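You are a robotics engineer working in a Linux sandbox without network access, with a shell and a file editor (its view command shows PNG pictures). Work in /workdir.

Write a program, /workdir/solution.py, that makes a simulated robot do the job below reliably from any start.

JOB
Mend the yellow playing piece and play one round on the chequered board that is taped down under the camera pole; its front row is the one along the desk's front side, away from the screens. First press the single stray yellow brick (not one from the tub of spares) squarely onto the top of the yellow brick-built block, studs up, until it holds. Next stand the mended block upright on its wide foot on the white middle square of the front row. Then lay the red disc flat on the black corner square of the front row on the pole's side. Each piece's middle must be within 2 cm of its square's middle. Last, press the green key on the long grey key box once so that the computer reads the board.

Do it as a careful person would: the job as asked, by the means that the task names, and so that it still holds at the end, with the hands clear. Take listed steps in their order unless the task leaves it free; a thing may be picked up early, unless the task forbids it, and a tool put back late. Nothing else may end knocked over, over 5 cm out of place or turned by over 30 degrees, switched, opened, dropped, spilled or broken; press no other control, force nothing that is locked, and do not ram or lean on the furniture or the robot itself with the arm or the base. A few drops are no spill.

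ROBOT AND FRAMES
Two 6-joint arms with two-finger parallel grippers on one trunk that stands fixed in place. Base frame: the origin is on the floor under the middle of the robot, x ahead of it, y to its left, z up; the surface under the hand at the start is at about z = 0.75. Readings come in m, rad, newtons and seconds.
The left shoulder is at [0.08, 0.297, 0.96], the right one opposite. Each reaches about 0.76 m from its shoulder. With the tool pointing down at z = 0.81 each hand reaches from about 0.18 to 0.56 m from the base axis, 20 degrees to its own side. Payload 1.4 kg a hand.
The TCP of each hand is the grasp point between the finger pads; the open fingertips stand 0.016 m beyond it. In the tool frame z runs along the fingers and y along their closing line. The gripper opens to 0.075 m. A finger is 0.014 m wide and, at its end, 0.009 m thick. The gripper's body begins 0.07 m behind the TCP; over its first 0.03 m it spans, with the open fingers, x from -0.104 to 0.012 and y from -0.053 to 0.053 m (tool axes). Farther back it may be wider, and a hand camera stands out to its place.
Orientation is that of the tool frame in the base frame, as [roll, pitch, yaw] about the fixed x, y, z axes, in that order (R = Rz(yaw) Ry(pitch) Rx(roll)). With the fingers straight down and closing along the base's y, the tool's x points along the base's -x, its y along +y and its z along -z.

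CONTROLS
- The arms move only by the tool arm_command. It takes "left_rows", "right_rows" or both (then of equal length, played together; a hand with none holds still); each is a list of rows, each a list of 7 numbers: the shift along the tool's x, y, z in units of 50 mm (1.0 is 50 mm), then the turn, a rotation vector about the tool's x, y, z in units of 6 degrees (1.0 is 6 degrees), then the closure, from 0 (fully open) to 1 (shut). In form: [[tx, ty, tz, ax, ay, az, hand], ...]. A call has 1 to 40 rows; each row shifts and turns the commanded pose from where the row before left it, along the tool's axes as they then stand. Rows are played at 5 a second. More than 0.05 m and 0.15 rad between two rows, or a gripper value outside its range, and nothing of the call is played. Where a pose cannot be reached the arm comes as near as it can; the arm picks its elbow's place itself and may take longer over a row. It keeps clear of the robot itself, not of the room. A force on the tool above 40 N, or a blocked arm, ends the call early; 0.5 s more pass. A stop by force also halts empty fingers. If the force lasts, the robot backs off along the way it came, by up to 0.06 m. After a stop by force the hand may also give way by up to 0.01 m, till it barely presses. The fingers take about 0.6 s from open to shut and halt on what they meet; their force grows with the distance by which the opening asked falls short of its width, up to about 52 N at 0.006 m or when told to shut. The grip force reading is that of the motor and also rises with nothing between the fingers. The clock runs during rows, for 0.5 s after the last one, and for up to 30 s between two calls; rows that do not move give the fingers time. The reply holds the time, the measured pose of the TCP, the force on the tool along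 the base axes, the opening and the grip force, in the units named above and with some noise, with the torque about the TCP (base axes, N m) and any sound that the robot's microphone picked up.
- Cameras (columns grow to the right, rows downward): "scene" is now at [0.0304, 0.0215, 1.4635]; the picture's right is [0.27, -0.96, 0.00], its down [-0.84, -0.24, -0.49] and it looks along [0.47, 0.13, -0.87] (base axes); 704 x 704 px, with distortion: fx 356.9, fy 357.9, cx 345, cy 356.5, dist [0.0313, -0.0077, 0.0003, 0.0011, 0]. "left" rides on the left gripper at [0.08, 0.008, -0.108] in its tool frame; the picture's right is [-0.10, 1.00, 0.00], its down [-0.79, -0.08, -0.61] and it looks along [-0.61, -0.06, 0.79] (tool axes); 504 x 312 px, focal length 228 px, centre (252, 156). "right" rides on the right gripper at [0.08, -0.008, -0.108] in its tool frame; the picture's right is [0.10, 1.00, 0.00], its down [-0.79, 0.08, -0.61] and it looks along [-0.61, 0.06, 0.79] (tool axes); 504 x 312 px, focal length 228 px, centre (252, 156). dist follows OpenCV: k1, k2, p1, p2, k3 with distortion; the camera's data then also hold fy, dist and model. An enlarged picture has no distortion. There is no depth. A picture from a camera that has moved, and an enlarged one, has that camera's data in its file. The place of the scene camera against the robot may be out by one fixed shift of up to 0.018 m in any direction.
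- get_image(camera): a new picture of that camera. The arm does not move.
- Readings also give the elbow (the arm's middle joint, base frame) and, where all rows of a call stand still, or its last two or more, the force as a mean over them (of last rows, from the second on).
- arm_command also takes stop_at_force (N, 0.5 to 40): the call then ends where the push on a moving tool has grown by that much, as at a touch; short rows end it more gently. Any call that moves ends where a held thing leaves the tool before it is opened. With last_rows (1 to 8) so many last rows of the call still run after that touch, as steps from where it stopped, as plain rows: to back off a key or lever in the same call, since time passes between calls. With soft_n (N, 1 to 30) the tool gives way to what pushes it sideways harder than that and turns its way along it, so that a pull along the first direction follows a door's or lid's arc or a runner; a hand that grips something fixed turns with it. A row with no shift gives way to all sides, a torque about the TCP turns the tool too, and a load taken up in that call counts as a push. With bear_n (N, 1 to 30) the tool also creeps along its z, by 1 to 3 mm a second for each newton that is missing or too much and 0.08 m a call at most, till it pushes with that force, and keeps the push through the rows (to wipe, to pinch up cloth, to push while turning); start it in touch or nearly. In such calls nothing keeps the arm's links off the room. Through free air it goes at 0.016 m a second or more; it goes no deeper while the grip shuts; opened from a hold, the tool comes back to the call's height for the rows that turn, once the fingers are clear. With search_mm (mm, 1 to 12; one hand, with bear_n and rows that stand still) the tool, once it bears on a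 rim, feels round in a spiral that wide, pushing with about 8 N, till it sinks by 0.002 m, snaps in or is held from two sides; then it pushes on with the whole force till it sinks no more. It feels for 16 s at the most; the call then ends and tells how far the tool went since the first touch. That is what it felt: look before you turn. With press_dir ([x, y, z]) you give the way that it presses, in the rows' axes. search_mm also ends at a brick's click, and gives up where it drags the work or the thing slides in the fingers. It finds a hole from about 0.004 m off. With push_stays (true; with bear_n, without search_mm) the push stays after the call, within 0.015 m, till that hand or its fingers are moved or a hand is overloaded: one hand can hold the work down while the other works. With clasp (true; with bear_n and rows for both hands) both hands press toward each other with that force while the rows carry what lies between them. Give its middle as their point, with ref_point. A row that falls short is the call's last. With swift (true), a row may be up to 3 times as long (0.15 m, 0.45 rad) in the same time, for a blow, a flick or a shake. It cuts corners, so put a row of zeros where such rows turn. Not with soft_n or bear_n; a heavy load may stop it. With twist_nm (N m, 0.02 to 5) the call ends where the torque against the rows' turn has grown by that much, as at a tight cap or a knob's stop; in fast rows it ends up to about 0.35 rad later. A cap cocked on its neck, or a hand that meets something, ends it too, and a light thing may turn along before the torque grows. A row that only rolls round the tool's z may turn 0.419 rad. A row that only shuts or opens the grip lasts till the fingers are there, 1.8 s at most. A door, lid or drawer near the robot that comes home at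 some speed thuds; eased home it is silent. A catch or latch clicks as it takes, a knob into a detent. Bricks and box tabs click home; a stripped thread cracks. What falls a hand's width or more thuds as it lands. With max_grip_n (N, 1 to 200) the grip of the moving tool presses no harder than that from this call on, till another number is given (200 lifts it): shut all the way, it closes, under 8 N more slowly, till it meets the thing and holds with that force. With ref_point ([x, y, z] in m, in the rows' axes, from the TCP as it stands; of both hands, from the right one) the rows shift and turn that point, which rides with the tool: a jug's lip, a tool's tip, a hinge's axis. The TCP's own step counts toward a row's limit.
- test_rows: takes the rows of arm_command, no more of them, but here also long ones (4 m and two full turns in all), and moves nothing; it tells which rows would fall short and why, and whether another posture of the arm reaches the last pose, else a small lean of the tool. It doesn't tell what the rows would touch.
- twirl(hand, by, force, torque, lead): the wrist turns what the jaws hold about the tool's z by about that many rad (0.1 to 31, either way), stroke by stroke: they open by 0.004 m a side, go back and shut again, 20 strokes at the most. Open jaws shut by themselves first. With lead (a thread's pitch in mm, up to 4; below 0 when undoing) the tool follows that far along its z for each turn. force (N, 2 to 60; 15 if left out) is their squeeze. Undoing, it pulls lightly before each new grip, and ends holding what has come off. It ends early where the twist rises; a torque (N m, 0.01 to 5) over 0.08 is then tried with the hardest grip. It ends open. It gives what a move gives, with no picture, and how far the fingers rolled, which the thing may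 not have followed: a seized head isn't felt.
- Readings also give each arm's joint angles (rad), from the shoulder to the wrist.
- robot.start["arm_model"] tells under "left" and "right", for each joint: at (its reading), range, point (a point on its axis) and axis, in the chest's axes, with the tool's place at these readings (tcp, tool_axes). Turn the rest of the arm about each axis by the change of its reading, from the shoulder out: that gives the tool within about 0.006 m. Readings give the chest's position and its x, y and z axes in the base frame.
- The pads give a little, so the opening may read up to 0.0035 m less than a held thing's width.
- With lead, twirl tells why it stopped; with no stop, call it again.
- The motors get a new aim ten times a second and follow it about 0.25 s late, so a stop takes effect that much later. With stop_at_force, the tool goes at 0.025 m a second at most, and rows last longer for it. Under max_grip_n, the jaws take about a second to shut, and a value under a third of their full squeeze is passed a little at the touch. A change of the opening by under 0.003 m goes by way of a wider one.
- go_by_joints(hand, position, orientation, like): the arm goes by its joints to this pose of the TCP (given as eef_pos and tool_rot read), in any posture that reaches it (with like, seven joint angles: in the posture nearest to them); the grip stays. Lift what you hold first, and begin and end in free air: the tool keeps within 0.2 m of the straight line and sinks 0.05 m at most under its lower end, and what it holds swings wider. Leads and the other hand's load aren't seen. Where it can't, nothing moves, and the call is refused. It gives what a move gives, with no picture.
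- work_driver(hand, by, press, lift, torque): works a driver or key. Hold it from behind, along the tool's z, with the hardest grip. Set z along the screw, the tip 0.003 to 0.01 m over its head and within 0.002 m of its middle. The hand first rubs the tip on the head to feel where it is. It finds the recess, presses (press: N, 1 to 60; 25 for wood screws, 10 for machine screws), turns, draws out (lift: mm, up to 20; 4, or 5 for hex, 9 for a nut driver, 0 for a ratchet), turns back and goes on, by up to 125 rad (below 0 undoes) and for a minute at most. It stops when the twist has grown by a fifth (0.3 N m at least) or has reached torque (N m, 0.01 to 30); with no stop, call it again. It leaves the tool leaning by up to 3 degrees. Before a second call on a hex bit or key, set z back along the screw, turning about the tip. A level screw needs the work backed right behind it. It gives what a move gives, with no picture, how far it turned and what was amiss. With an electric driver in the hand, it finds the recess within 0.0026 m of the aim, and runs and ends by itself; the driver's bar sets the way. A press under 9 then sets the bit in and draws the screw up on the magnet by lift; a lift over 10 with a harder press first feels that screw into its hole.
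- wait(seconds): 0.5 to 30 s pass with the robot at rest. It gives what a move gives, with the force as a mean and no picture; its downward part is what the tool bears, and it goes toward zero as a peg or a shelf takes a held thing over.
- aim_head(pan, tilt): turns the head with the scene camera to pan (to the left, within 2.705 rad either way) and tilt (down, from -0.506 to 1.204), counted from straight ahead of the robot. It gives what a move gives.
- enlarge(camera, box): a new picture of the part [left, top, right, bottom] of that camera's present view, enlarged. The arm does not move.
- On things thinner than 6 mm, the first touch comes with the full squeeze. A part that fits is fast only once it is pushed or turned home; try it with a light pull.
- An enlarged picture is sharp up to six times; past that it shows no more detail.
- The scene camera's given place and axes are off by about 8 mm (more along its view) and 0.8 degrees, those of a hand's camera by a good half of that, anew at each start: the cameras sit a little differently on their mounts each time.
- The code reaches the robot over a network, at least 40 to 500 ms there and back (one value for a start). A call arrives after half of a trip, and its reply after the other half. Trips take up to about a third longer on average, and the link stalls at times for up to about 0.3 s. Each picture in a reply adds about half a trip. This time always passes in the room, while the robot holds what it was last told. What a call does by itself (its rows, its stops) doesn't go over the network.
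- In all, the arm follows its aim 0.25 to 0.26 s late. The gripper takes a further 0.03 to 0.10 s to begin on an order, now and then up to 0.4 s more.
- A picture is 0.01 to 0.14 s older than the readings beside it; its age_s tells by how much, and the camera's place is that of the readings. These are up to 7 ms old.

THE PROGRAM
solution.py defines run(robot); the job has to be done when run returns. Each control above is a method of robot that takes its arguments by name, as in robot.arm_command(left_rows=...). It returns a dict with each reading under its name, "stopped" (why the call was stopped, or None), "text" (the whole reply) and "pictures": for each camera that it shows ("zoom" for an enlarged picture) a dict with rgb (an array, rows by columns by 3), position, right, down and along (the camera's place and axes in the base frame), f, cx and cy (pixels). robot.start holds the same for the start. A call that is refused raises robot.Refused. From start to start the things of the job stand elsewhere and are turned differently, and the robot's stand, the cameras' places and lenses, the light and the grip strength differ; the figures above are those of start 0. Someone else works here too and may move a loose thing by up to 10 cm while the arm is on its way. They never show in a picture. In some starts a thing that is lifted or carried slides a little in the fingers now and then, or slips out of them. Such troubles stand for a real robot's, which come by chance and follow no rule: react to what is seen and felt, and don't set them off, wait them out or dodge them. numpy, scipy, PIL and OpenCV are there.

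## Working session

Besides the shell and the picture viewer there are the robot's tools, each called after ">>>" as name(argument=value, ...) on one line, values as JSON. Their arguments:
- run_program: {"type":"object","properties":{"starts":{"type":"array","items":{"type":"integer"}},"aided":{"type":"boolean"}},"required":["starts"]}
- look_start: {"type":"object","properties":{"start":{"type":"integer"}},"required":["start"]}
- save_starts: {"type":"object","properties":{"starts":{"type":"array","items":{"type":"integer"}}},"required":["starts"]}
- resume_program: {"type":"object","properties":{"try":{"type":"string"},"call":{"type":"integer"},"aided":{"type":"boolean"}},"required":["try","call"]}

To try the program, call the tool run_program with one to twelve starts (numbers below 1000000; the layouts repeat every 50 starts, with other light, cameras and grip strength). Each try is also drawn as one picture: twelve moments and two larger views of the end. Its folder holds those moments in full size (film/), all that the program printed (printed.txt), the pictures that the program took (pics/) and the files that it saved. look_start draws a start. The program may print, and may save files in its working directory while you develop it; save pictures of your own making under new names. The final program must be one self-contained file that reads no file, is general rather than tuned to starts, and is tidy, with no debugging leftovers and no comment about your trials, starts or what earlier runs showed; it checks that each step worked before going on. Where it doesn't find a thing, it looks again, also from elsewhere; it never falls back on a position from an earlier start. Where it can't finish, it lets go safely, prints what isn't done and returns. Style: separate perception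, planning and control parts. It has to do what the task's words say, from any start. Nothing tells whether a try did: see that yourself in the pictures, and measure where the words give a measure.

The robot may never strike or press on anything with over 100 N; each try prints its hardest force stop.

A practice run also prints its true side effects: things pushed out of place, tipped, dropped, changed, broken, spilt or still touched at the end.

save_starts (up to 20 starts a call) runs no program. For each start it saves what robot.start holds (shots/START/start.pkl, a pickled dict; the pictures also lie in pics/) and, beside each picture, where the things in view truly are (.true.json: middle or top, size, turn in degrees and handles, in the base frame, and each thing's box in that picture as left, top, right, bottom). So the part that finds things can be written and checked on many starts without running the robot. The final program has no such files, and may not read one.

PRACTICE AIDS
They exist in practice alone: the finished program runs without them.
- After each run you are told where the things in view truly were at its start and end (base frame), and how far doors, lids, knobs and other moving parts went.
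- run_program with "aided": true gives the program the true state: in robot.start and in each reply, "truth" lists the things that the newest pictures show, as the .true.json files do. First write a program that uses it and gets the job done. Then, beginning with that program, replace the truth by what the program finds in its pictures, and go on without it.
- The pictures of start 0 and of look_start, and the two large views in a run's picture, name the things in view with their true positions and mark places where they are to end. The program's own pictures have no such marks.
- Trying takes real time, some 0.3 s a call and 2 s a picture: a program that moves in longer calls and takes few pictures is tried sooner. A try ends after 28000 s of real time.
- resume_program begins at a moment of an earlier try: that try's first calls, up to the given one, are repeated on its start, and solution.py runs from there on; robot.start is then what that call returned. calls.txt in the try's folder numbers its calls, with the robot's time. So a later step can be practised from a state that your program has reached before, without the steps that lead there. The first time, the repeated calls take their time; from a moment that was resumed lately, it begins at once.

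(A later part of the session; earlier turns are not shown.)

View /workdir/dev/m1.png

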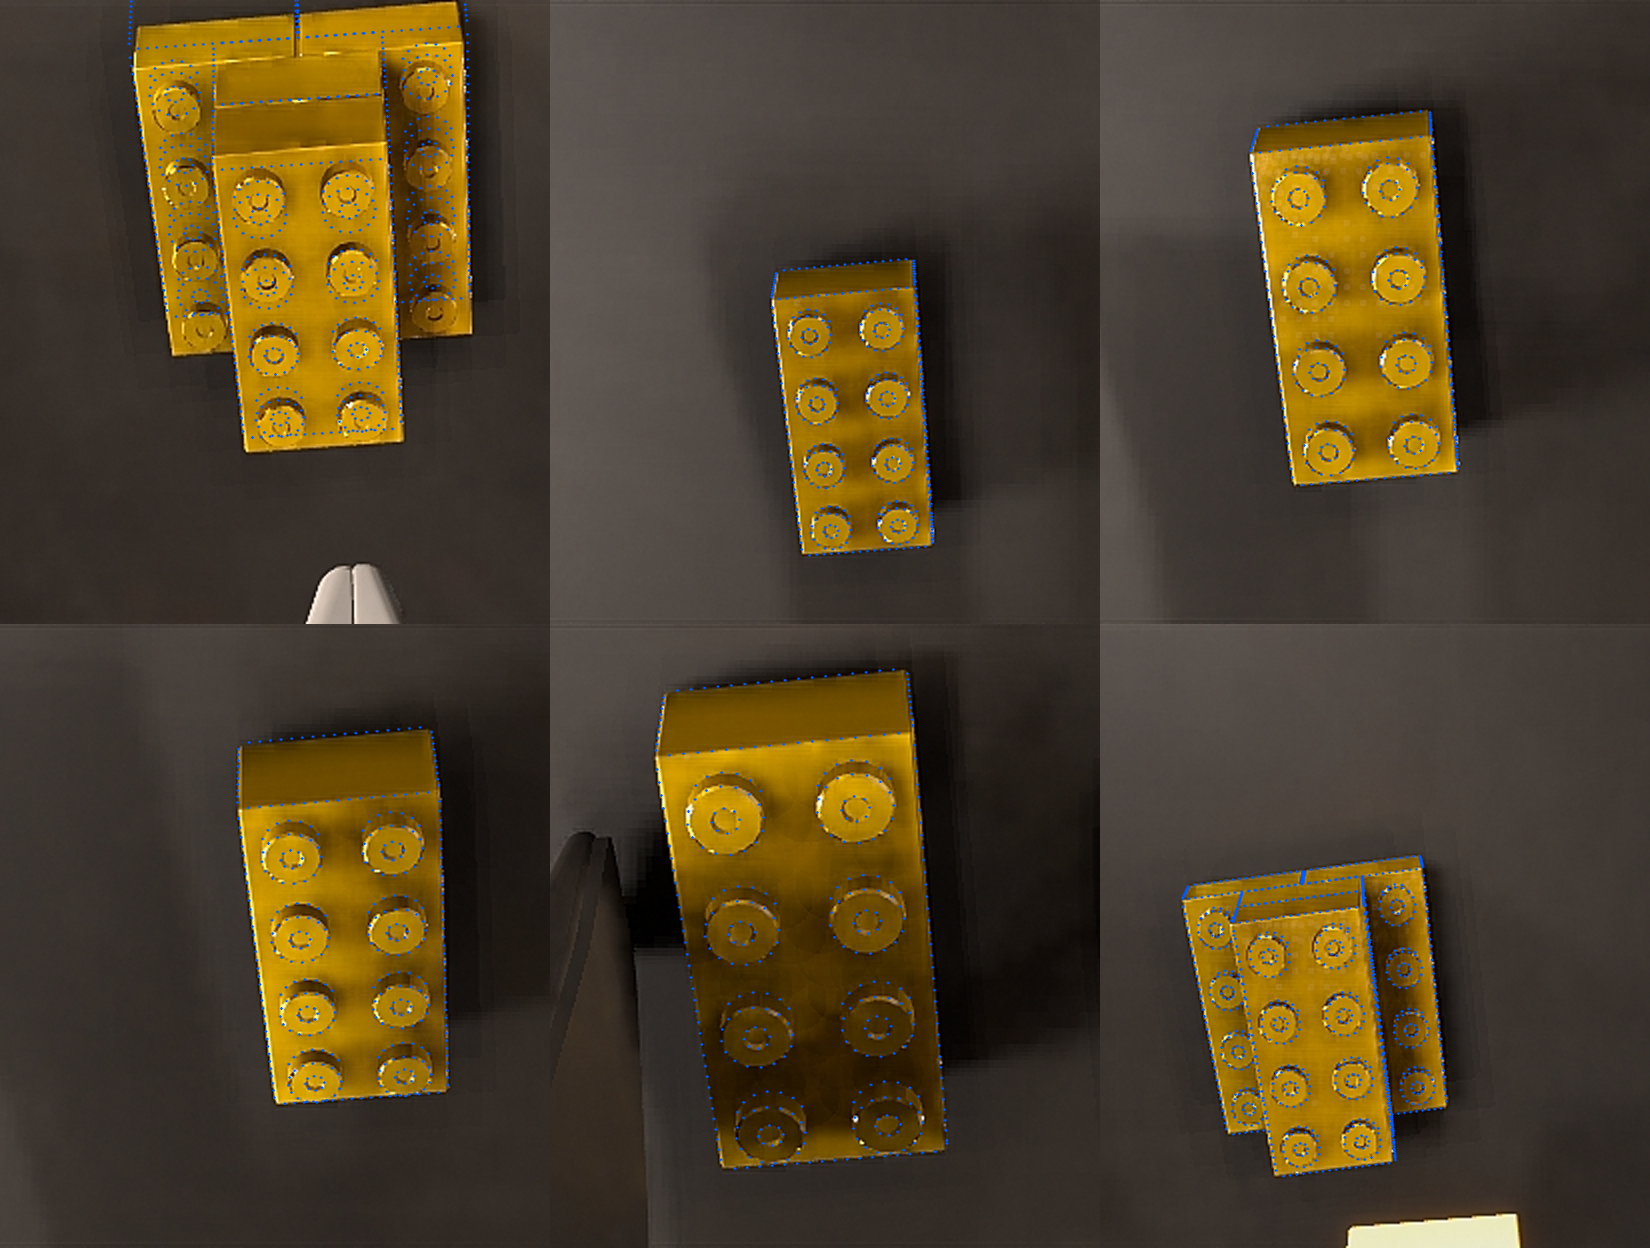

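```bash
cd /workdir; ls; ls dev runs; cat solution.py; wc -l dev/*.py
```

```text
dev
pics
runs
shots
solution.py
start0
dev:
__pycache__
an1.py
an2.py
an3.py
exp.py
fing.py
fing2.py
fing3.py
finger.pkl
fit.py
fit2.py
kin.py
lib.py
m1.png
m2.png
mont.py
summ.py
v.py

runs:
003_start0
004_start0
005_start0
006_start0
007_start0
import sys; sys.path.insert(0,'/workdir/dev')
from exp import *
def run(robot):
    g=Rig(robot); T=truth(robot.start); h='left'; calibrate(g,h)
    g.line('right',[0.25,-0.35,0.95],tool(0))
    b=np.array(T['top brick']['centre']); k=np.array(T['middle brick']['centre'])
    R=tool(np.radians(-90))
    SB=brick(); SK=block()
    g.line(h,[b[0],b[1],0.83],R,hold=1)
    t,Rb=locate(g,h,SB,b,0.07,'brick')
    for z in(0.045,0.035):
        Rg=nearest_flip(Rb@DOWN,R); settle(g,h,t+Rb@[0,0,z],Rg,n=1)
        t,Rb=locate(g,h,SB,t+[0,0,.005],0.055,'brick')
    Rg=nearest_flip(Rb@DOWN,R); g.line(h,g.cmd[h][0],grip=0.55,hold=1)
    settle(g,h,t+Rb@[0,0,0.024],Rg)
    p,Rc=g.cmd[h]; g.line(h,p-[0,0,0.025],step=0.002,stop_at_force=4); g.show('touch',h); print(g.last['text'][:300]); print('tcp above base',Rb.T@(g.pose(h)[0]-t))
    t2,Rb2=locate(g,h,SB,t+[0,0,.005],0.04,'touch');print('tcp above base',Rb2.T@(g.pose(h)[0]-t2))
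    g.line(h,g.cmd[h][0]+[0,0,0.001],hold=1); g.show('up',h)
    g.line(h,g.cmd[h][0],grip=1,hold=3); g.show('shut',h)
    zoom_at(g,h,t+[0,0,.005],0.04,'gripped')
    g.line(h,g.cmd[h][0]+[0,0,0.06],hold=1); g.show('lift',h)
    p,Rt=g.pose(h); th,Rh=locate(g,h,SB,p+Rt@[0,0,0.011],0.04,'held'); th=Rt.T@(th-p); Rh=Rt.T@Rh; print('in hand',th,ang(DOWN@Rh))
    R=nearest_flip(tool(np.radians(T['middle brick']['yaw'])),tool(np.radians(-40)))
    g.line(h,k+[0,0,0.075]+R@[-0.025,0,0],R,hold=1)
    tk,Rk=locate(g,h,SK,k-[0,0,0.01],0.08,'block')
    for gap in(0.04,0.025,0.015,0.008,0.004):
        Rg=nearest_flip(Rk@Rh.T,R); settle(g,h,tk+Rk@[0,0,0.0288+gap]-Rg@th,Rg,n=2)
        zoom_at(g,h,tk+[0,0,0.02+gap/2],0.07,'hover')
    r=g.play(h,[g.cmd[h]]*3,bear_n=20,search_mm=4); print(r['text']); g.show('search',h)
    zoom_at(g,h,tk+[0,0,0.02],0.07,'pressed')
    g.cmd[h]=g.pose(h); g.line(h,g.cmd[h][0]+[0,0,0.02],step=0.005,hold=1); g.show('lift',h)
    zoom_at(g,h,tk+[0,0,0.03],0.08,'lifted'); g.shot('scene',[290,360,400,470],'scene')
    g.save()
    9 dev/an1.py
   43 dev/an2.py
   11 dev/an3.py
   46 dev/exp.py
   19 dev/fing.py
   40 dev/fing2.py
   33 dev/fing3.py
   85 dev/fit.py
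   81 dev/fit2.py
   54 dev/kin.py
   44 dev/lib.py
    9 dev/mont.py
   14 dev/summ.py
   11 dev/v.py
  499 total
```

```bash
cd /workdir/dev; cat kin.py lib.py exp.py
```

```text
import numpy as np, pickle
from scipy.spatial.transform import Rotation as Rot
np.set_printoptions(precision=4,suppress=True,linewidth=200)
def rv(v): 
    v=np.asarray(v,float); a=np.linalg.norm(v)
    if a<1e-12: return np.eye(3)
    k=v/a; K=np.array([[0,-k[2],k[1]],[k[2],0,-k[0]],[-k[1],k[0],0]])
    return np.eye(3)+np.sin(a)*K+(1-np.cos(a))*K@K
class Chain:
    def __init__(s,start,h):
        m=start['arm_model'][h]; J=[0,1,3,4,5,6]; s.J=J
        c=np.array(start['chest position'])
        s.at=np.array(m['at'])[J]; s.rng=np.array(m['range'])[J]
        s.pt=np.array(m['point'])[J]+c; a=np.array(m['axis'])[J]; s.ax=a/np.linalg.norm(a,axis=1)[:,None]
        s.tcp=np.array(m['tcp'])+c; s.R0=Rot.from_matrix(np.array(m['tool_axes']).T).as_matrix()
    def fk(s,q,full=False):
        R=np.eye(3); t=np.zeros(3); P=[];A=[]
        for i in range(6):
            P.append(R@s.pt[i]+t); A.append(R@s.ax[i])
            Ri=rv(s.ax[i]*(q[i]-s.at[i])); t=t+R@(s.pt[i]-Ri@s.pt[i]); R=R@Ri
        p=R@s.tcp+t; Rt=R@s.R0
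        if full:
            P=np.array(P);A=np.array(A)
            return p,Rt,P,A,np.vstack([np.cross(A,p-P).T,A.T])
        return p,Rt
    def ik(s,p,R,q0=None):
        q=(s.at if q0 is None else q0).copy()
        for it in range(60):
            pp,RR,_,_,J=s.fk(q,True)
            e=np.r_[p-pp,0.3*Rot.from_matrix(R@RR.T).as_rotvec()]
            if np.linalg.norm(e)<1e-5: break
            J=J.copy();J[3:]*=0.3
            dq=np.linalg.solve(J.T@J+1e-5*np.eye(6),J.T@e); dq*=min(1,0.4/abs(dq).max())
            q=np.clip(q+dq,s.rng[:,0],s.rng[:,1])
        return q,np.linalg.norm(e)
def tool(yaw,lean=0):
    R0=np.diag([-1.,1,-1])
    return rv([0,0,yaw])@rv([0,-lean,0])@R0
if __name__=='__main__':
    s=pickle.load(open('shots/0/start.pkl','rb'))
    L=Chain(s,'left');Rr=Chain(s,'right')
    print(L.fk(np.array([0.543, 0.361, 1.939, 0.831, 1.559, 0.538])))
    for q in ([0,0,1.57,0,1.57,0],[0,0,3.05,0,1.57,0],[0,0,.035,0,1.57,0]):
        p,R,P,A,J=L.fk(np.array(q),True); print(p,'\n',P, np.linalg.norm(P[3]-P[1]))
    for r in (0.45,0.5,0.55,0.58,0.6,0.62,0.65,0.68):
      for z in (0.762,0.79):
        out=[]
        for psi in (0,30,60,90,110,130):
            best=None
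            for lean in sorted(range(-60,61,3),key=abs):
                q,e=L.ik(np.array([0.06+r,0.3,z]),tool(np.radians(psi),np.radians(lean)))
                if e<1e-4 and q[2]>0.5: best=(lean,np.round(q,1).tolist()); break
            out.append((psi,best if psi==0 or best is None else best[0]))
        print(r,z,out)
import numpy as np, pickle
from scipy.spatial.transform import Rotation as Rot
from kin import *
def rvec(R): return Rot.from_matrix(R).as_rotvec()
class Rig:
    def __init__(s,robot):
        s.robot=robot; s.last=robot.start; s.log=[]; s.n=0
        s.model=robot.start
        s.ch={h:Chain(robot.start,h) for h in('left','right')}
        s.cmd={h:s.pose(h) for h in s.ch}; s.grip={h:0. for h in s.ch}
    def pose(s,h):
        return np.array(s.last[h+'_eef_pos']),Rot.from_euler('xyz',s.last[h+'_tool_rot']).as_matrix()
    def q(s,h): return np.array(s.last[h+'_joint angles'])[[0,1,3,4,5,6]]
    def rows(s,h,poses,grip=None):
        if grip is not None: s.grip[h]=grip
        p,R=s.cmd[h]; out=[]
        for p2,R2 in poses:
            out.append([*(R.T@(p2-p)/0.05),*(rvec(R.T@R2)/np.radians(6)),s.grip[h]]); p,R=p2,R2
        s.cmd[h]=(p,R); return [[float(x) for x in r] for r in out]
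    def play(s,h,poses,grip=None,**kw):
        for i in range(0,len(poses),40):
            r=s.robot.arm_command(**{h+'_rows':s.rows(h,poses[i:i+40],grip)},**kw); s.last=r
            s.log.append(dict(kind='move',h=h,cmd=s.cmd[h],r={k:v for k,v in r.items() if k!='pictures'}))
            if r['stopped']: print('STOP',r['stopped']); s.cmd[h]=s.pose(h); break
        return r
    def line(s,h,p,R=None,step=0.025,rstep=0.1,hold=0,**kw):
        p0,R0=s.cmd[h]; p=np.array(p,float); R=R0 if R is None else R
        w=rvec(R0.T@R); n=int(max(1,np.ceil(np.linalg.norm(p-p0)/step),np.ceil(np.linalg.norm(w)/rstep)))
        return s.play(h,[(p0+(p-p0)*k/n,R0@rv(w*k/n)) for k in range(1,n+1)]+[(p,R)]*hold,**kw)
    def shot(s,cam,box=None,tag=''):
        r=s.robot.get_image(camera=cam) if box is None else s.robot.enlarge(camera=cam,box=[float(b) for b in box])
        pic=list(r['pictures'].values())[0]
        s.log.append(dict(kind='pic',cam=cam,tag=tag,pic=pic,truth=r.get('truth'),r={k:v for k,v in s.last.items() if k not in('pictures','truth')}))
        return pic
    def save(s): pickle.dump(dict(log=s.log,start=s.model),open('log.pkl','wb'))
    def show(s,tag,h):
        r=s.last; p,R=s.pose(h); pc,Rc=s.cmd[h]
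        print(tag,'t',r['time'],p,'err mm',np.round((p-pc)*1e3,1),'deg',np.round(np.degrees(rvec(R@Rc.T)),2),'F',r[h+'_wrist_force'],'op',r[h+'_opening'],r[h+'_gripper_force'],r['stopped'])
def camR(pic): return np.array([pic['right'],pic['down'],pic['along']]).T
def project(pic,P):
    X=(np.atleast_2d(P)-pic['position'])@camR(pic)
    return np.c_[pic['f']*X[:,0]/X[:,2]+pic['cx'],pic.get('fy',pic['f'])*X[:,1]/X[:,2]+pic['cy']]
def truth(r):
    return {t['name']:t for t in r['truth']}
from fit import *
TIP=np.array([0.006,0.0385,0.016])
def toolcam(g,h,pic):
    p,R=g.pose(h); return R.T@(pic['position']-p),R.T@camR(pic)
def find_tips(a,b,exp):
    d=cv2.GaussianBlur(a['rgb'].astype(np.float32)-b['rgb'].astype(np.float32),(0,0),1.0); d=np.abs(d.mean(2)); out=[]; k=a['f']/227.8
    for u in exp:
        x0,x1=int(max(0,u[0]-22*k)),int(u[0]+22*k); y0,y1=int(max(0,u[1]-20*k)),int(u[1]+25*k)
        w=d[y0:y1,x0:x1]; thr=0.3*np.percentile(w,97)
        n,lab,st,_=cv2.connectedComponentsWithStats((w>thr).astype(np.uint8)); i=1+np.argmax(st[1:,4]); ys,xs=np.nonzero(lab==i)
        top=ys<=ys.min()+1.0*k; out.append([xs[top].mean()+x0,ys.min()+y0-0.5])
    return np.array(out)
def calibrate(g,h):
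    box=[152,75,352,199]
    p,R=g.cmd[h]; g.line(h,p,grip=1,hold=2); b=g.shot(h,box,'tipshut'); g.line(h,p,grip=0,hold=2); a=g.shot(h,box,'tipopen')
    c,Rc=toolcam(g,h,a); T=np.array([TIP*[1,-1,1],TIP]); tips=find_tips(a,b,pix(a,(T-c)@Rc))
    r=least_squares(lambda d:(pix(a,(T-c-d)@Rc)-tips).ravel(),np.zeros(3)); print('tips',tips,'d',r.x,r.fun)
    g.mount=getattr(g,'mount',{}); g.mount[h]=(c+r.x,Rc)
def cam(g,h):
    p,R=g.pose(h); c,Rc=g.mount[h]; return p+R@c,R@Rc
def zoom_at(g,h,P,span,tag):
    c,Rc=cam(g,h); X=(np.array(P)-c)@Rc; u=227.8*X[:2]/X[2]+[252,156]; hh=max(26,227.8*span/2/X[2]); w=hh*504/312
    u=np.clip(u,[w,hh],[504-w,312-hh]); pic=g.shot(h,[u[0]-w,u[1]-hh,u[0]+w,u[1]+hh],tag)
    pic['position']=c; pic['right'],pic['down'],pic['along']=Rc.T; return pic
def blob(pic,P):
    m=cv2.morphologyEx(yel(pic['rgb'])[1].astype(np.uint8),cv2.MORPH_CLOSE,np.ones((5,5),np.uint8)); n,lab,st,ce=cv2.connectedComponentsWithStats(m)
    u=project(pic,P)[0]; i=min((i for i in range(1,n) if st[i,4]>300),key=lambda i:np.linalg.norm(ce[i]-u)); return lab==i
def locate(g,h,shape,P,span,tag):
    pic=zoom_at(g,h,P,span,tag); d=np.linalg.norm(P-pic['position'])
    (s,R,t),=guess(pic,shape,blob(pic,P),d); R,t,i=refine(pic,shape,R,t,swell=-1.3)
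    Rw=camR(pic)@R; tw=camR(pic)@t+pic['position']; print(tag,'iou %.2f'%s,tw,ang(Rw),'rms %.2f'%i['rms']); return tw,Rw
def ang(Rw): return np.round(np.degrees([-Rw[1,2],Rw[0,2],np.arctan2(Rw[1,0],Rw[0,0])]),1)
def settle(g,h,p,R,n=3,tol=0.001):
    g.line(h,p,R,hold=1)
    for i in range(n):
        pm,Rm=g.pose(h)
        if np.linalg.norm(p-pm)<tol: break
        pc,Rc=g.cmd[h]; g.line(h,pc+(p-pm),R@Rm.T@Rc)
        g.show(' settle',h); print('    miss',np.round((g.pose(h)[0]-p)*1e3,1))
def nearest_flip(R,Rref):
    a=R@np.diag([-1.,-1,1]); return R if np.trace(R.T@Rref)>np.trace(a.T@Rref) else a
DOWN=np.diag([-1.,1,-1])
def calibrate(g,h):
    import fing3
    pic=g.model['pictures'][h]; c,Rc=toolcam(g,h,pic); D,sc,sec,u=fing3.calib(pic,c,Rc,g.last[h+'_opening'])
    g.mount=getattr(g,'mount',{}); g.mount[h]=(c+Rc@D-np.array([-0.0012,0,0.0044]),Rc); print('mount',g.mount[h][0],sc)
```

```bash
cd /workdir/dev; cat fit.py fit2.py fing3.py v.py mont.py
```

```text
import cv2; from lib import *
from scipy.optimize import least_squares
from scipy.ndimage import map_coordinates
class Shape:
    """boxes: (centre, half); studs: base centres"""
    def __init__(s,boxes,studs,r=0.0024,h=0.0018):
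        s.parts=[];P=[];T=[]
        sg=np.array([[a,b,c] for a in(-1,1) for b in(-1,1) for c in(-1,1)])
        for c,hf in boxes:
            c=np.array(c);hf=np.array(hf); s.parts.append(c+sg*hf)
            for ax in range(3):
                n=int(2*hf[ax]/0.001)
                for k in sg[sg[:,ax]==1]:
                    for u in np.linspace(-1,1,n+2)[1:-1]:
                        v=k*hf; v[ax]*=u; P.append(c+v); T.append(np.eye(3)[ax])
        a=np.linspace(0,2*np.pi,16,endpoint=False); ring=np.c_[np.cos(a),np.sin(a),0*a]
        for c in studs:
            c=np.array(c); s.parts.append(np.r_[c+r*ring,c+r*ring+[0,0,h]])
            P+=list(c+r*ring+[0,0,h]); T+=list(np.cross(ring,[0,0,1]))
        s.P=np.array(P);s.T=np.array(T)
def brick(L=0.0318,W=0.0158,H=0.0096,**k):
    return Shape([((0,0,H/2),(L/2,W/2,H/2))],[(x,y,H) for x in(-.012,-.004,.004,.012) for y in(-.004,.004)],**k)
def block(L=0.0318,W=0.0158,H=0.0096,n=2,**k):
    X=(-.012,-.004,.004,.012)
    return Shape([((0,0,H/2),(L/2,L/2,H/2)),((0,0,H+n*H/2),(L/2,W/2,n*H/2))],[(x,y,(n+1)*H) for x in X for y in(-.004,.004)]+[(x,y,H) for x in X for y in(-.012,.012)],**k)
def pix(pic,X): return X[...,:2]/X[...,2:]*[pic['f'],pic.get('fy',pic['f'])]+[pic['cx']-.5,pic['cy']-.5]
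def render(pic,shape,R,t,scale=1,m=None):
    h,w=pic['rgb'].shape[:2]
    if m is None: m=np.zeros((int(h*scale),int(w*scale)),np.uint8)
    for p in shape.parts:
        u=(pix(pic,p@R.T+t)+.5)*scale-.5
        cv2.fillConvexPoly(m,cv2.convexHull(np.round(u*16).astype(np.int32)),1,shift=4)
    return m
def yel(rgb):
    a=rgb.astype(np.float32); y=np.minimum(a[...,0],a[...,1]*1.2)-a[...,2]
    return y,(y/(a.max(2)+15)>0.45)&(a[...,1]>0.5*a[...,0])
def samp(g,u): return map_coordinates(g,[u[...,1],u[...,0]],order=1,cval=np.nan)
def refine(pic,shape,R,t,rads=(12,8,5,3,3),swell=None,draw=False):
    g=cv2.GaussianBlur(yel(pic['rgb'])[0],(0,0),0.8); b=0
    for rad in rads:
        m=render(pic,shape,R,t).astype(np.float32)
        u=pix(pic,shape.P@R.T+t); d=pix(pic,(shape.P+shape.T*1e-4)@R.T+t)-u
        ln=np.linalg.norm(d,axis=1); n=np.c_[d[:,1],-d[:,0]]/(ln[:,None]+1e-12)
        a,c=samp(m,u-2*n),samp(m,u+2*n); k=abs(a-c)>0.95; n=n*np.sign(a-c)[:,None]
        P,u,n=shape.P[k],u[k],n[k]
        o=np.arange(-rad,rad+.01,.25); pf=samp(g,u[:,None]+n[:,None]*o[None,:,None]); d=-np.gradient(pf,axis=1)*4
        ok=np.isfinite(d).all(1); d=np.nan_to_num(d); pf=np.nan_to_num(pf)
        d=d*(pf<0.8*pf.max(1,keepdims=True))**0
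        w=np.clip(d-0.5*d.max(1,keepdims=True),0,None); off=(w*o).sum(1)/(w.sum(1)+1e-9); ok&=d.max(1)>8
        tg=u+n*off[:,None]; P,tg,n=P[ok],tg[ok],n[ok]
        def f(y):
            r=((pix(pic,P@(rv(y[3:6])@R).T+t+y[:3])-tg)*n).sum(1)
            return r+(y[6] if swell is None else swell)
        r=least_squares(f,np.r_[np.zeros(6),b],loss='cauchy',f_scale=rad/6,x_scale=[1e-3]*3+[.02]*3+[1]); R=rv(r.x[3:6])@R; t=t+r.x[:3]; b=r.x[6]
    return R,t,dict(res=np.median(abs(r.fun)),rms=np.sqrt(np.mean(np.minimum(r.fun**2,4))),n=len(P),b=b,tg=tg,r=r.fun)
def guess(pic,shape,mask,depth,top=1):
    Rc=camR(pic); sc=0.25; ms=cv2.resize(mask.astype(np.float32),None,fx=sc,fy=sc,interpolation=cv2.INTER_AREA)
    ys,xs=np.nonzero(mask); c=np.array([xs.mean(),ys.mean()]); out=[]
    for yaw in np.radians(np.arange(0,180,6)):
        R=Rc.T@rv([0,0,yaw]); t=np.r_[(c-[pic['cx'],pic['cy']])/pic['f'],1]*depth
        for it in range(3):
            m=render(pic,shape,R,t,sc); M=cv2.moments(m)
            if M['m00']==0: break
            cc=(np.array([M['m10'],M['m01']])/M['m00']+.5)/sc-.5
            t[:2]+=(c-cc)/pic['f']*t[2]
            if it: t*=np.sqrt(M['m00']/ms.sum())
        m=render(pic,shape,R,t,sc); out.append((np.minimum(m,ms).sum()/np.maximum(m,ms).sum(),R,t))
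    out.sort(key=lambda a:-a[0]); return out[:top]
def overlay(pic,shape,R,t):
    im=pic['rgb'].copy()
    for u in pix(pic,shape.P@R.T+t): cv2.circle(im,tuple(np.round(u*16).astype(int)),8,(0,120,255),-1,cv2.LINE_AA,4)
    return im
if __name__=='__main__':
    from mont import mont
    D=pickle.load(open('../runs/004_start0/log.pkl','rb')); L=D['log']; S=brick(); ims=[]
    for l in L:
        if l['kind']=='pic' and l['tag']=='fine':
            pic=l['pic']; (s,R,t),=guess(pic,S,yel(pic['rgb'])[1],0.17); 
            for sw in (None,0):
                R,t,i=refine(pic,S,R,t,swell=sw)
                Rw=camR(pic)@R; tw=camR(pic)@t+pic['position']
                print('%.2f'%s,np.round(tw*1e3,1),np.round(np.degrees([-Rw[1,2],Rw[0,2],np.arctan2(Rw[1,0],Rw[0,0])]),1),'res %.2f rms %.2f n %d b %.2f'%(i['res'],i['rms'],i['n'],i['b']),end=' | ')
            print()
            ims.append(overlay(pic,S,R,t))
    mont(ims[:2],2,'m1.png',2)
from fit import *
from scipy.ndimage import gaussian_filter1d
class Model:
    def __init__(s,n=0,L=0.0318,W=0.0158,H=0.0096,r=0.00235,h=0.0018,ri=0.00085):
        X=(-.012,-.004,.004,.012)
        if n==0: bricks=[(0,0)]; studs=[(x,y,H) for x in X for y in(-.004,.004)]
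        else:
            bricks=[(-.008,0),(.008,0)]+[(0,H*k) for k in range(1,n+1)]; studs=[(x,y,(n+1)*H) for x in X for y in(-.004,.004)]+[(x,y,H) for x in X for y in(-.012,.012)]
        s.sil=brick() if n==0 else block(n=n)
        P=[];T=[];F=[];K=[]; hf=np.array([L,W,H])/2; s.boxes=[]
        sg=np.array([[a,b,c] for a in(-1,1) for b in(-1,1) for c in(-1,1)])
        for y,z in bricks:
            c=np.array([0,y,z+H/2]); s.boxes.append((c,hf))
            for ax in range(3):
                m=int(2*hf[ax]/0.0009)
                for k in sg[sg[:,ax]==1]:
                    for u in np.linspace(-1,1,m+2)[1:-1]:
                        v=k*hf; v[ax]*=u; P.append(c+v); T.append(np.eye(3)[ax]); F.append([0,0,0]); K.append(0)
        for c in studs:
            for kind,(rad,z,m) in enumerate(((r,h,16),(ri,h,8),(r+0.00005,0,16))):
                a=np.linspace(0,2*np.pi,m,endpoint=False); ring=np.c_[np.cos(a),np.sin(a),0*a]
                P+=list(c+rad*ring+[0,0,z]); T+=list(np.cross(ring,[0,0,1])); F+=list(ring if z==0 else np.tile([0,0,1],(m,1))); K+=[kind+1]*m
        s.P=np.array(P);s.T=np.array(T);s.F=np.array(F,float);s.K=np.array(K)
    def visible(s,R,t):
        eye=-R.T@t; d=eye-s.P; d/=np.linalg.norm(d,axis=1)[:,None]; ok=((s.F*d).sum(1)>0.12)|~s.F.any(1)
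        for c,hf in s.boxes:
            with np.errstate(divide='ignore',invalid='ignore'):
                a=(c-hf+1e-5-s.P)/d; b=(c+hf-1e-5-s.P)/d
            lo=np.minimum(a,b).max(1); hi=np.maximum(a,b).min(1); ok&=~((lo<hi)&(hi>0))
        return ok
class Edges:
    def __init__(s,pic,blur=0.8):
        a=pic['rgb'].astype(np.float32); L=a[...,:2].mean(2); norm=cv2.GaussianBlur(L,(0,0),5)+15; s.pic=pic
        ch=[cv2.GaussianBlur(c,(0,0),blur) for c in(L,L-a[...,2])]
        G=[(cv2.Scharr(c,5,1,0)/32/norm,cv2.Scharr(c,5,0,1)/32/norm) for c in ch]
        s.A=sum(x*x-y*y for x,y in G); s.B=sum(2*x*y for x,y in G)
    def strength(s,u,n):
        e=samp(s.A,u)*(n[...,0]**2-n[...,1]**2)+samp(s.B,u)*2*n[...,0]*n[...,1]
        return np.sqrt(np.clip(np.nan_to_num(e),0,None))
def normals(pic,X,Tc):
    u=pix(pic,X); d=pix(pic,X+Tc*1e-4)-u; n=np.c_[d[:,1],-d[:,0]]; return u,n/(np.linalg.norm(n,axis=1)[:,None]+1e-12)
def score(E,M,R,t,keep=None):
    k=M.visible(R,t)&(True if keep is None else keep); u,n=normals(E.pic,M.P[k]@R.T+t,M.T[k]@R.T)
    e=E.strength(u[:,None]+n[:,None]*np.array([-.7,0,.7])[None,:,None],n[:,None]).max(1); return (e/(e+0.03)).mean()
def fit(E,M,R,t,sig=(6,4,3,2,1.5,1.5,1.2,1.2),keep=None,info=False):
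    pic=E.pic
    for s in sig:
        k=M.visible(R,t)&(True if keep is None else keep); P=M.P[k]; u,n=normals(pic,P@R.T+t,M.T[k]@R.T)
        o=np.arange(-2.5*s-2,2.5*s+2.01,.25); e=E.strength(u[:,None]+n[:,None]*o[None,:,None],n[:,None])
        e=gaussian_filter1d(e,3.5,axis=1); peak=(e>=np.roll(e,1,1))&(e>np.roll(e,-1,1)); peak[:,[0,-1]]=False
        val=peak*e/(e+0.04)*np.exp(-.5*(o/(1.5*s))**2); j=val.argmax(1); w0=val.max(1); tg=u+n*o[j][:,None]
        for it in range(4):
            Q=P@R.T; X=Q+t; r=((pix(pic,X)-tg)*n).sum(1)
            g=np.c_[n,-(n*X[:,:2]).sum(1)/X[:,2]]*pic['f']/X[:,2:]; Jm=np.c_[g,np.cross(Q,g)]
            w=w0/(1+(r/(0.6*s))**2); Hs=Jm.T@(Jm*w[:,None])+np.diag([1e4]*3+[30]*3)
            dx=-np.linalg.solve(Hs,Jm.T@(w*r)); t=t+dx[:3]; R=rv(dx[3:])@R
    if info: return R,t,dict(r=r,w=w,k=k,tg=tg,n=n,u=u)
    return R,t
def best_fit(E,M,R,t,keep=None):
    out=[]; c=np.array([0,0,M.P[:,2].max()/2]); ax=np.cross(R[:,2],t); ax/=np.linalg.norm(ax)
    for a in(0,-7,7):
        R1=rv(ax*np.radians(a))@R; R1,t1=fit(E,M,R1,t+R@c-R1@c,keep=keep); out.append((score(E,M,R1,t1,keep),R1,t1))
    return max(out,key=lambda a:a[0]),[round(o[0],2) for o in out]
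def over(pic,M,R,t,keep=None,s=2):
    im=cv2.resize(pic['rgb'],None,fx=s,fy=s,interpolation=cv2.INTER_CUBIC); k=M.visible(R,t)&(True if keep is None else keep)
    for u in pix(pic,M.P[k]@R.T+t): cv2.circle(im,tuple(np.round(((u+.5)*s-.5)*16).astype(int)),12,(0,90,255),-1,cv2.LINE_AA,4)
    return im
def report(tag,pic,sc,R,t,al):
    Rw=camR(pic)@R; tw=camR(pic)@t+pic['position']; print(tag,'%.2f'%sc,al,np.round(tw*1e3,1),np.round(np.degrees([-Rw[1,2],Rw[0,2],np.arctan2(Rw[1,0],Rw[0,0])]),1))
if __name__=='__main__':
    from mont import mont; import time
    MB=Model(0); MK=Model(2); ims=[]
    for run,sel in(('004',lambda k,l:l['tag']=='fine' and k%4==0),('005',lambda k,l:k in(2,3,8,9,10,11,12,13)),('007',lambda k,l:k in(0,1,2,3,6))):
        P=[l for l in pickle.load(open(f'../runs/{run}_start0/log.pkl','rb'))['log'] if l['kind']=='pic']
        for k,l in enumerate(P):
            if not sel(k,l): continue
            pic=l['pic']; M=MK if l['tag'] in('block','hover') else MB; t0=time.time()
            m=yel(pic['rgb'])[1].astype(np.uint8); n,lab,st,_=cv2.connectedComponentsWithStats(cv2.morphologyEx(m,cv2.MORPH_CLOSE,np.ones((5,5),np.uint8))); m=lab==1+st[1:,4].argmax()
            (s,R,t),=guess(pic,M.sil,m,0.17); E=Edges(pic); (sc,R,t),al=best_fit(E,M,R,t); report('%s %d %s %.1fs'%(run,k,l['tag'],time.time()-t0),pic,sc,R,t,al)
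            if run=='007' or k==12: ims.append(over(pic,M,R,t)[:,200:750])
    mont(ims[-6:],3,'m1.png')
from exp import *; from mont import mont
from scipy.optimize import minimize
import time
S,N=pickle.load(open('/workdir/dev/finger.pkl','rb')); S=S[[1,2,3,4,5]]; N=[20,4,14,10,14]
def model(w):
    Pq=np.concatenate([a+(b-a)*np.linspace(0,1,n)[:,None] for (a,b),n in zip(S,N)]); Tq=np.concatenate([np.repeat([(b-a)/np.linalg.norm(b-a)],n,0) for (a,b),n in zip(S,N)])
    Pq=Pq+[0,w/2,0]; return np.r_[Pq,Pq*[1,-1,1]],np.r_[Tq,Tq*[1,-1,1]]
def calib(pic,c,Rc,w):
    Pq,Tq=model(w); X=(Pq-c)@Rc; d=pix(pic,X+Tq@Rc*1e-4)-pix(pic,X); n=np.c_[d[:,1],-d[:,0]]; n/=np.linalg.norm(n,axis=1)[:,None]
    g=cv2.GaussianBlur(np.log(pic['rgb'].astype(np.float32).mean(2)+10),(0,0),0.9); gx=cv2.Sobel(g,cv2.CV_32F,1,0)/8; gy=cv2.Sobel(g,cv2.CV_32F,0,1)/8
    def score(D,exact=False):
        u=pix(pic,X[None]-D[:,None])
        if exact: a,b=np.nan_to_num(samp(gx,u)),np.nan_to_num(samp(gy,u))
        else:
            i=np.clip(np.round(u).astype(int),0,[gx.shape[1]-1,gx.shape[0]-1]); a,b=gx[i[...,1],i[...,0]],gy[i[...,1],i[...,0]]
        e=np.clip(abs(a*n[:,0]+b*n[:,1])-abs(a*n[:,1]-b*n[:,0]),0,None); return (e/(e+0.04)).mean(1)
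    G=np.stack(np.meshgrid(np.arange(-.012,.0121,.0006),np.arange(-.012,.0121,.0006),np.arange(-.024,.0241,.0015)),-1).reshape(-1,3)
    s=np.concatenate([score(G[i:i+4000]) for i in range(0,len(G),4000)]); D=G[s.argmax()]
    second=s[np.linalg.norm((G-D)/[1,1,2],axis=1)>0.004].max()
    r=minimize(lambda x:-score(x[None]*1e-3,True)[0],D*1e3,method='Nelder-Mead',options=dict(initial_simplex=D*1e3+np.r_[np.zeros((1,3)),np.eye(3)*.5],xatol=.02,fatol=1e-4))
    return r.x*1e-3,-r.fun,second,pix(pic,X-r.x*1e-3)
if __name__=='__main__':
  A=[];ims=[]
  for i in range(40):
    s=pickle.load(open(f'../shots/{i}/start.pkl','rb'))
    for h in('left','right'):
        pic=s['pictures'][h]; R=Rot.from_euler('xyz',s[h+'_tool_rot']).as_matrix(); p=np.array(s[h+'_eef_pos']); c=R.T@(pic['position']-p); Rc=R.T@camR(pic)
        t0=time.time(); D,sc,sec,u=calib(pic,c,Rc,s[h+'_opening']); A.append(np.r_[D,Rc@D]); print(i,h,np.round(D*1e3,1),'%.2f %.2f'%(sc,sec),end=' | ' if h=='left' else '\n')
        im=cv2.resize(pic['rgb'][100:250,100:410],None,fx=1.3,fy=1.3,interpolation=cv2.INTER_CUBIC)
        for v in u: cv2.circle(im,(int((v[0]-100+.5)*1.3),int((v[1]-100+.5)*1.3)),0,(255,0,0),-1)
        ims.append((sc-sec,im))
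  A=np.array(A)*1e3; print(A.mean(0),A.std(0),A[::2].mean(0),A[1::2].mean(0),time.time()-t0)
  ims.sort(key=lambda a:a[0]); mont([i for _,i in ims[:12]],4,'m1.png')
import pickle,sys; from mont import *
L=pickle.load(open(sys.argv[1]+'/log.pkl','rb'))['log']
P=[l for l in L if l['kind']=='pic']
sel=sys.argv[2].split(',') if len(sys.argv)>2 and sys.argv[2] else None
ims=[]
for k,l in enumerate(P):
    if sel is None or l['tag'] in sel:
        im=l['pic']['rgb'].copy()
        if im.shape[0]>312: im=cv2.resize(im,(312,312),interpolation=cv2.INTER_AREA)
        cv2.putText(im,'%d %s'%(k,l['tag']),(4,16),0,0.55,(0,255,255),1); ims.append(im)
mont(ims,int(sys.argv[3]) if len(sys.argv)>3 else 4,'/workdir/dev/m1.png',float(sys.argv[4]) if len(sys.argv)>4 else 0.8)
import numpy as np, cv2
from PIL import Image
def mont(ims,cols,path,scale=1):
    ims=[np.asarray(i) for i in ims]
    if scale!=1: ims=[cv2.resize(i,None,fx=scale,fy=scale,interpolation=cv2.INTER_AREA if scale<1 else cv2.INTER_CUBIC) for i in ims]
    h=max(i.shape[0] for i in ims); w=max(i.shape[1] for i in ims); rows=-(-len(ims)//cols)
    W=np.zeros((rows*h,cols*w,3),np.uint8)
    for k,i in enumerate(ims): W[k//cols*h:k//cols*h+i.shape[0],k%cols*w:k%cols*w+i.shape[1]]=i if i.ndim==3 else i[...,None]
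    Image.fromarray(W).save(path)
```

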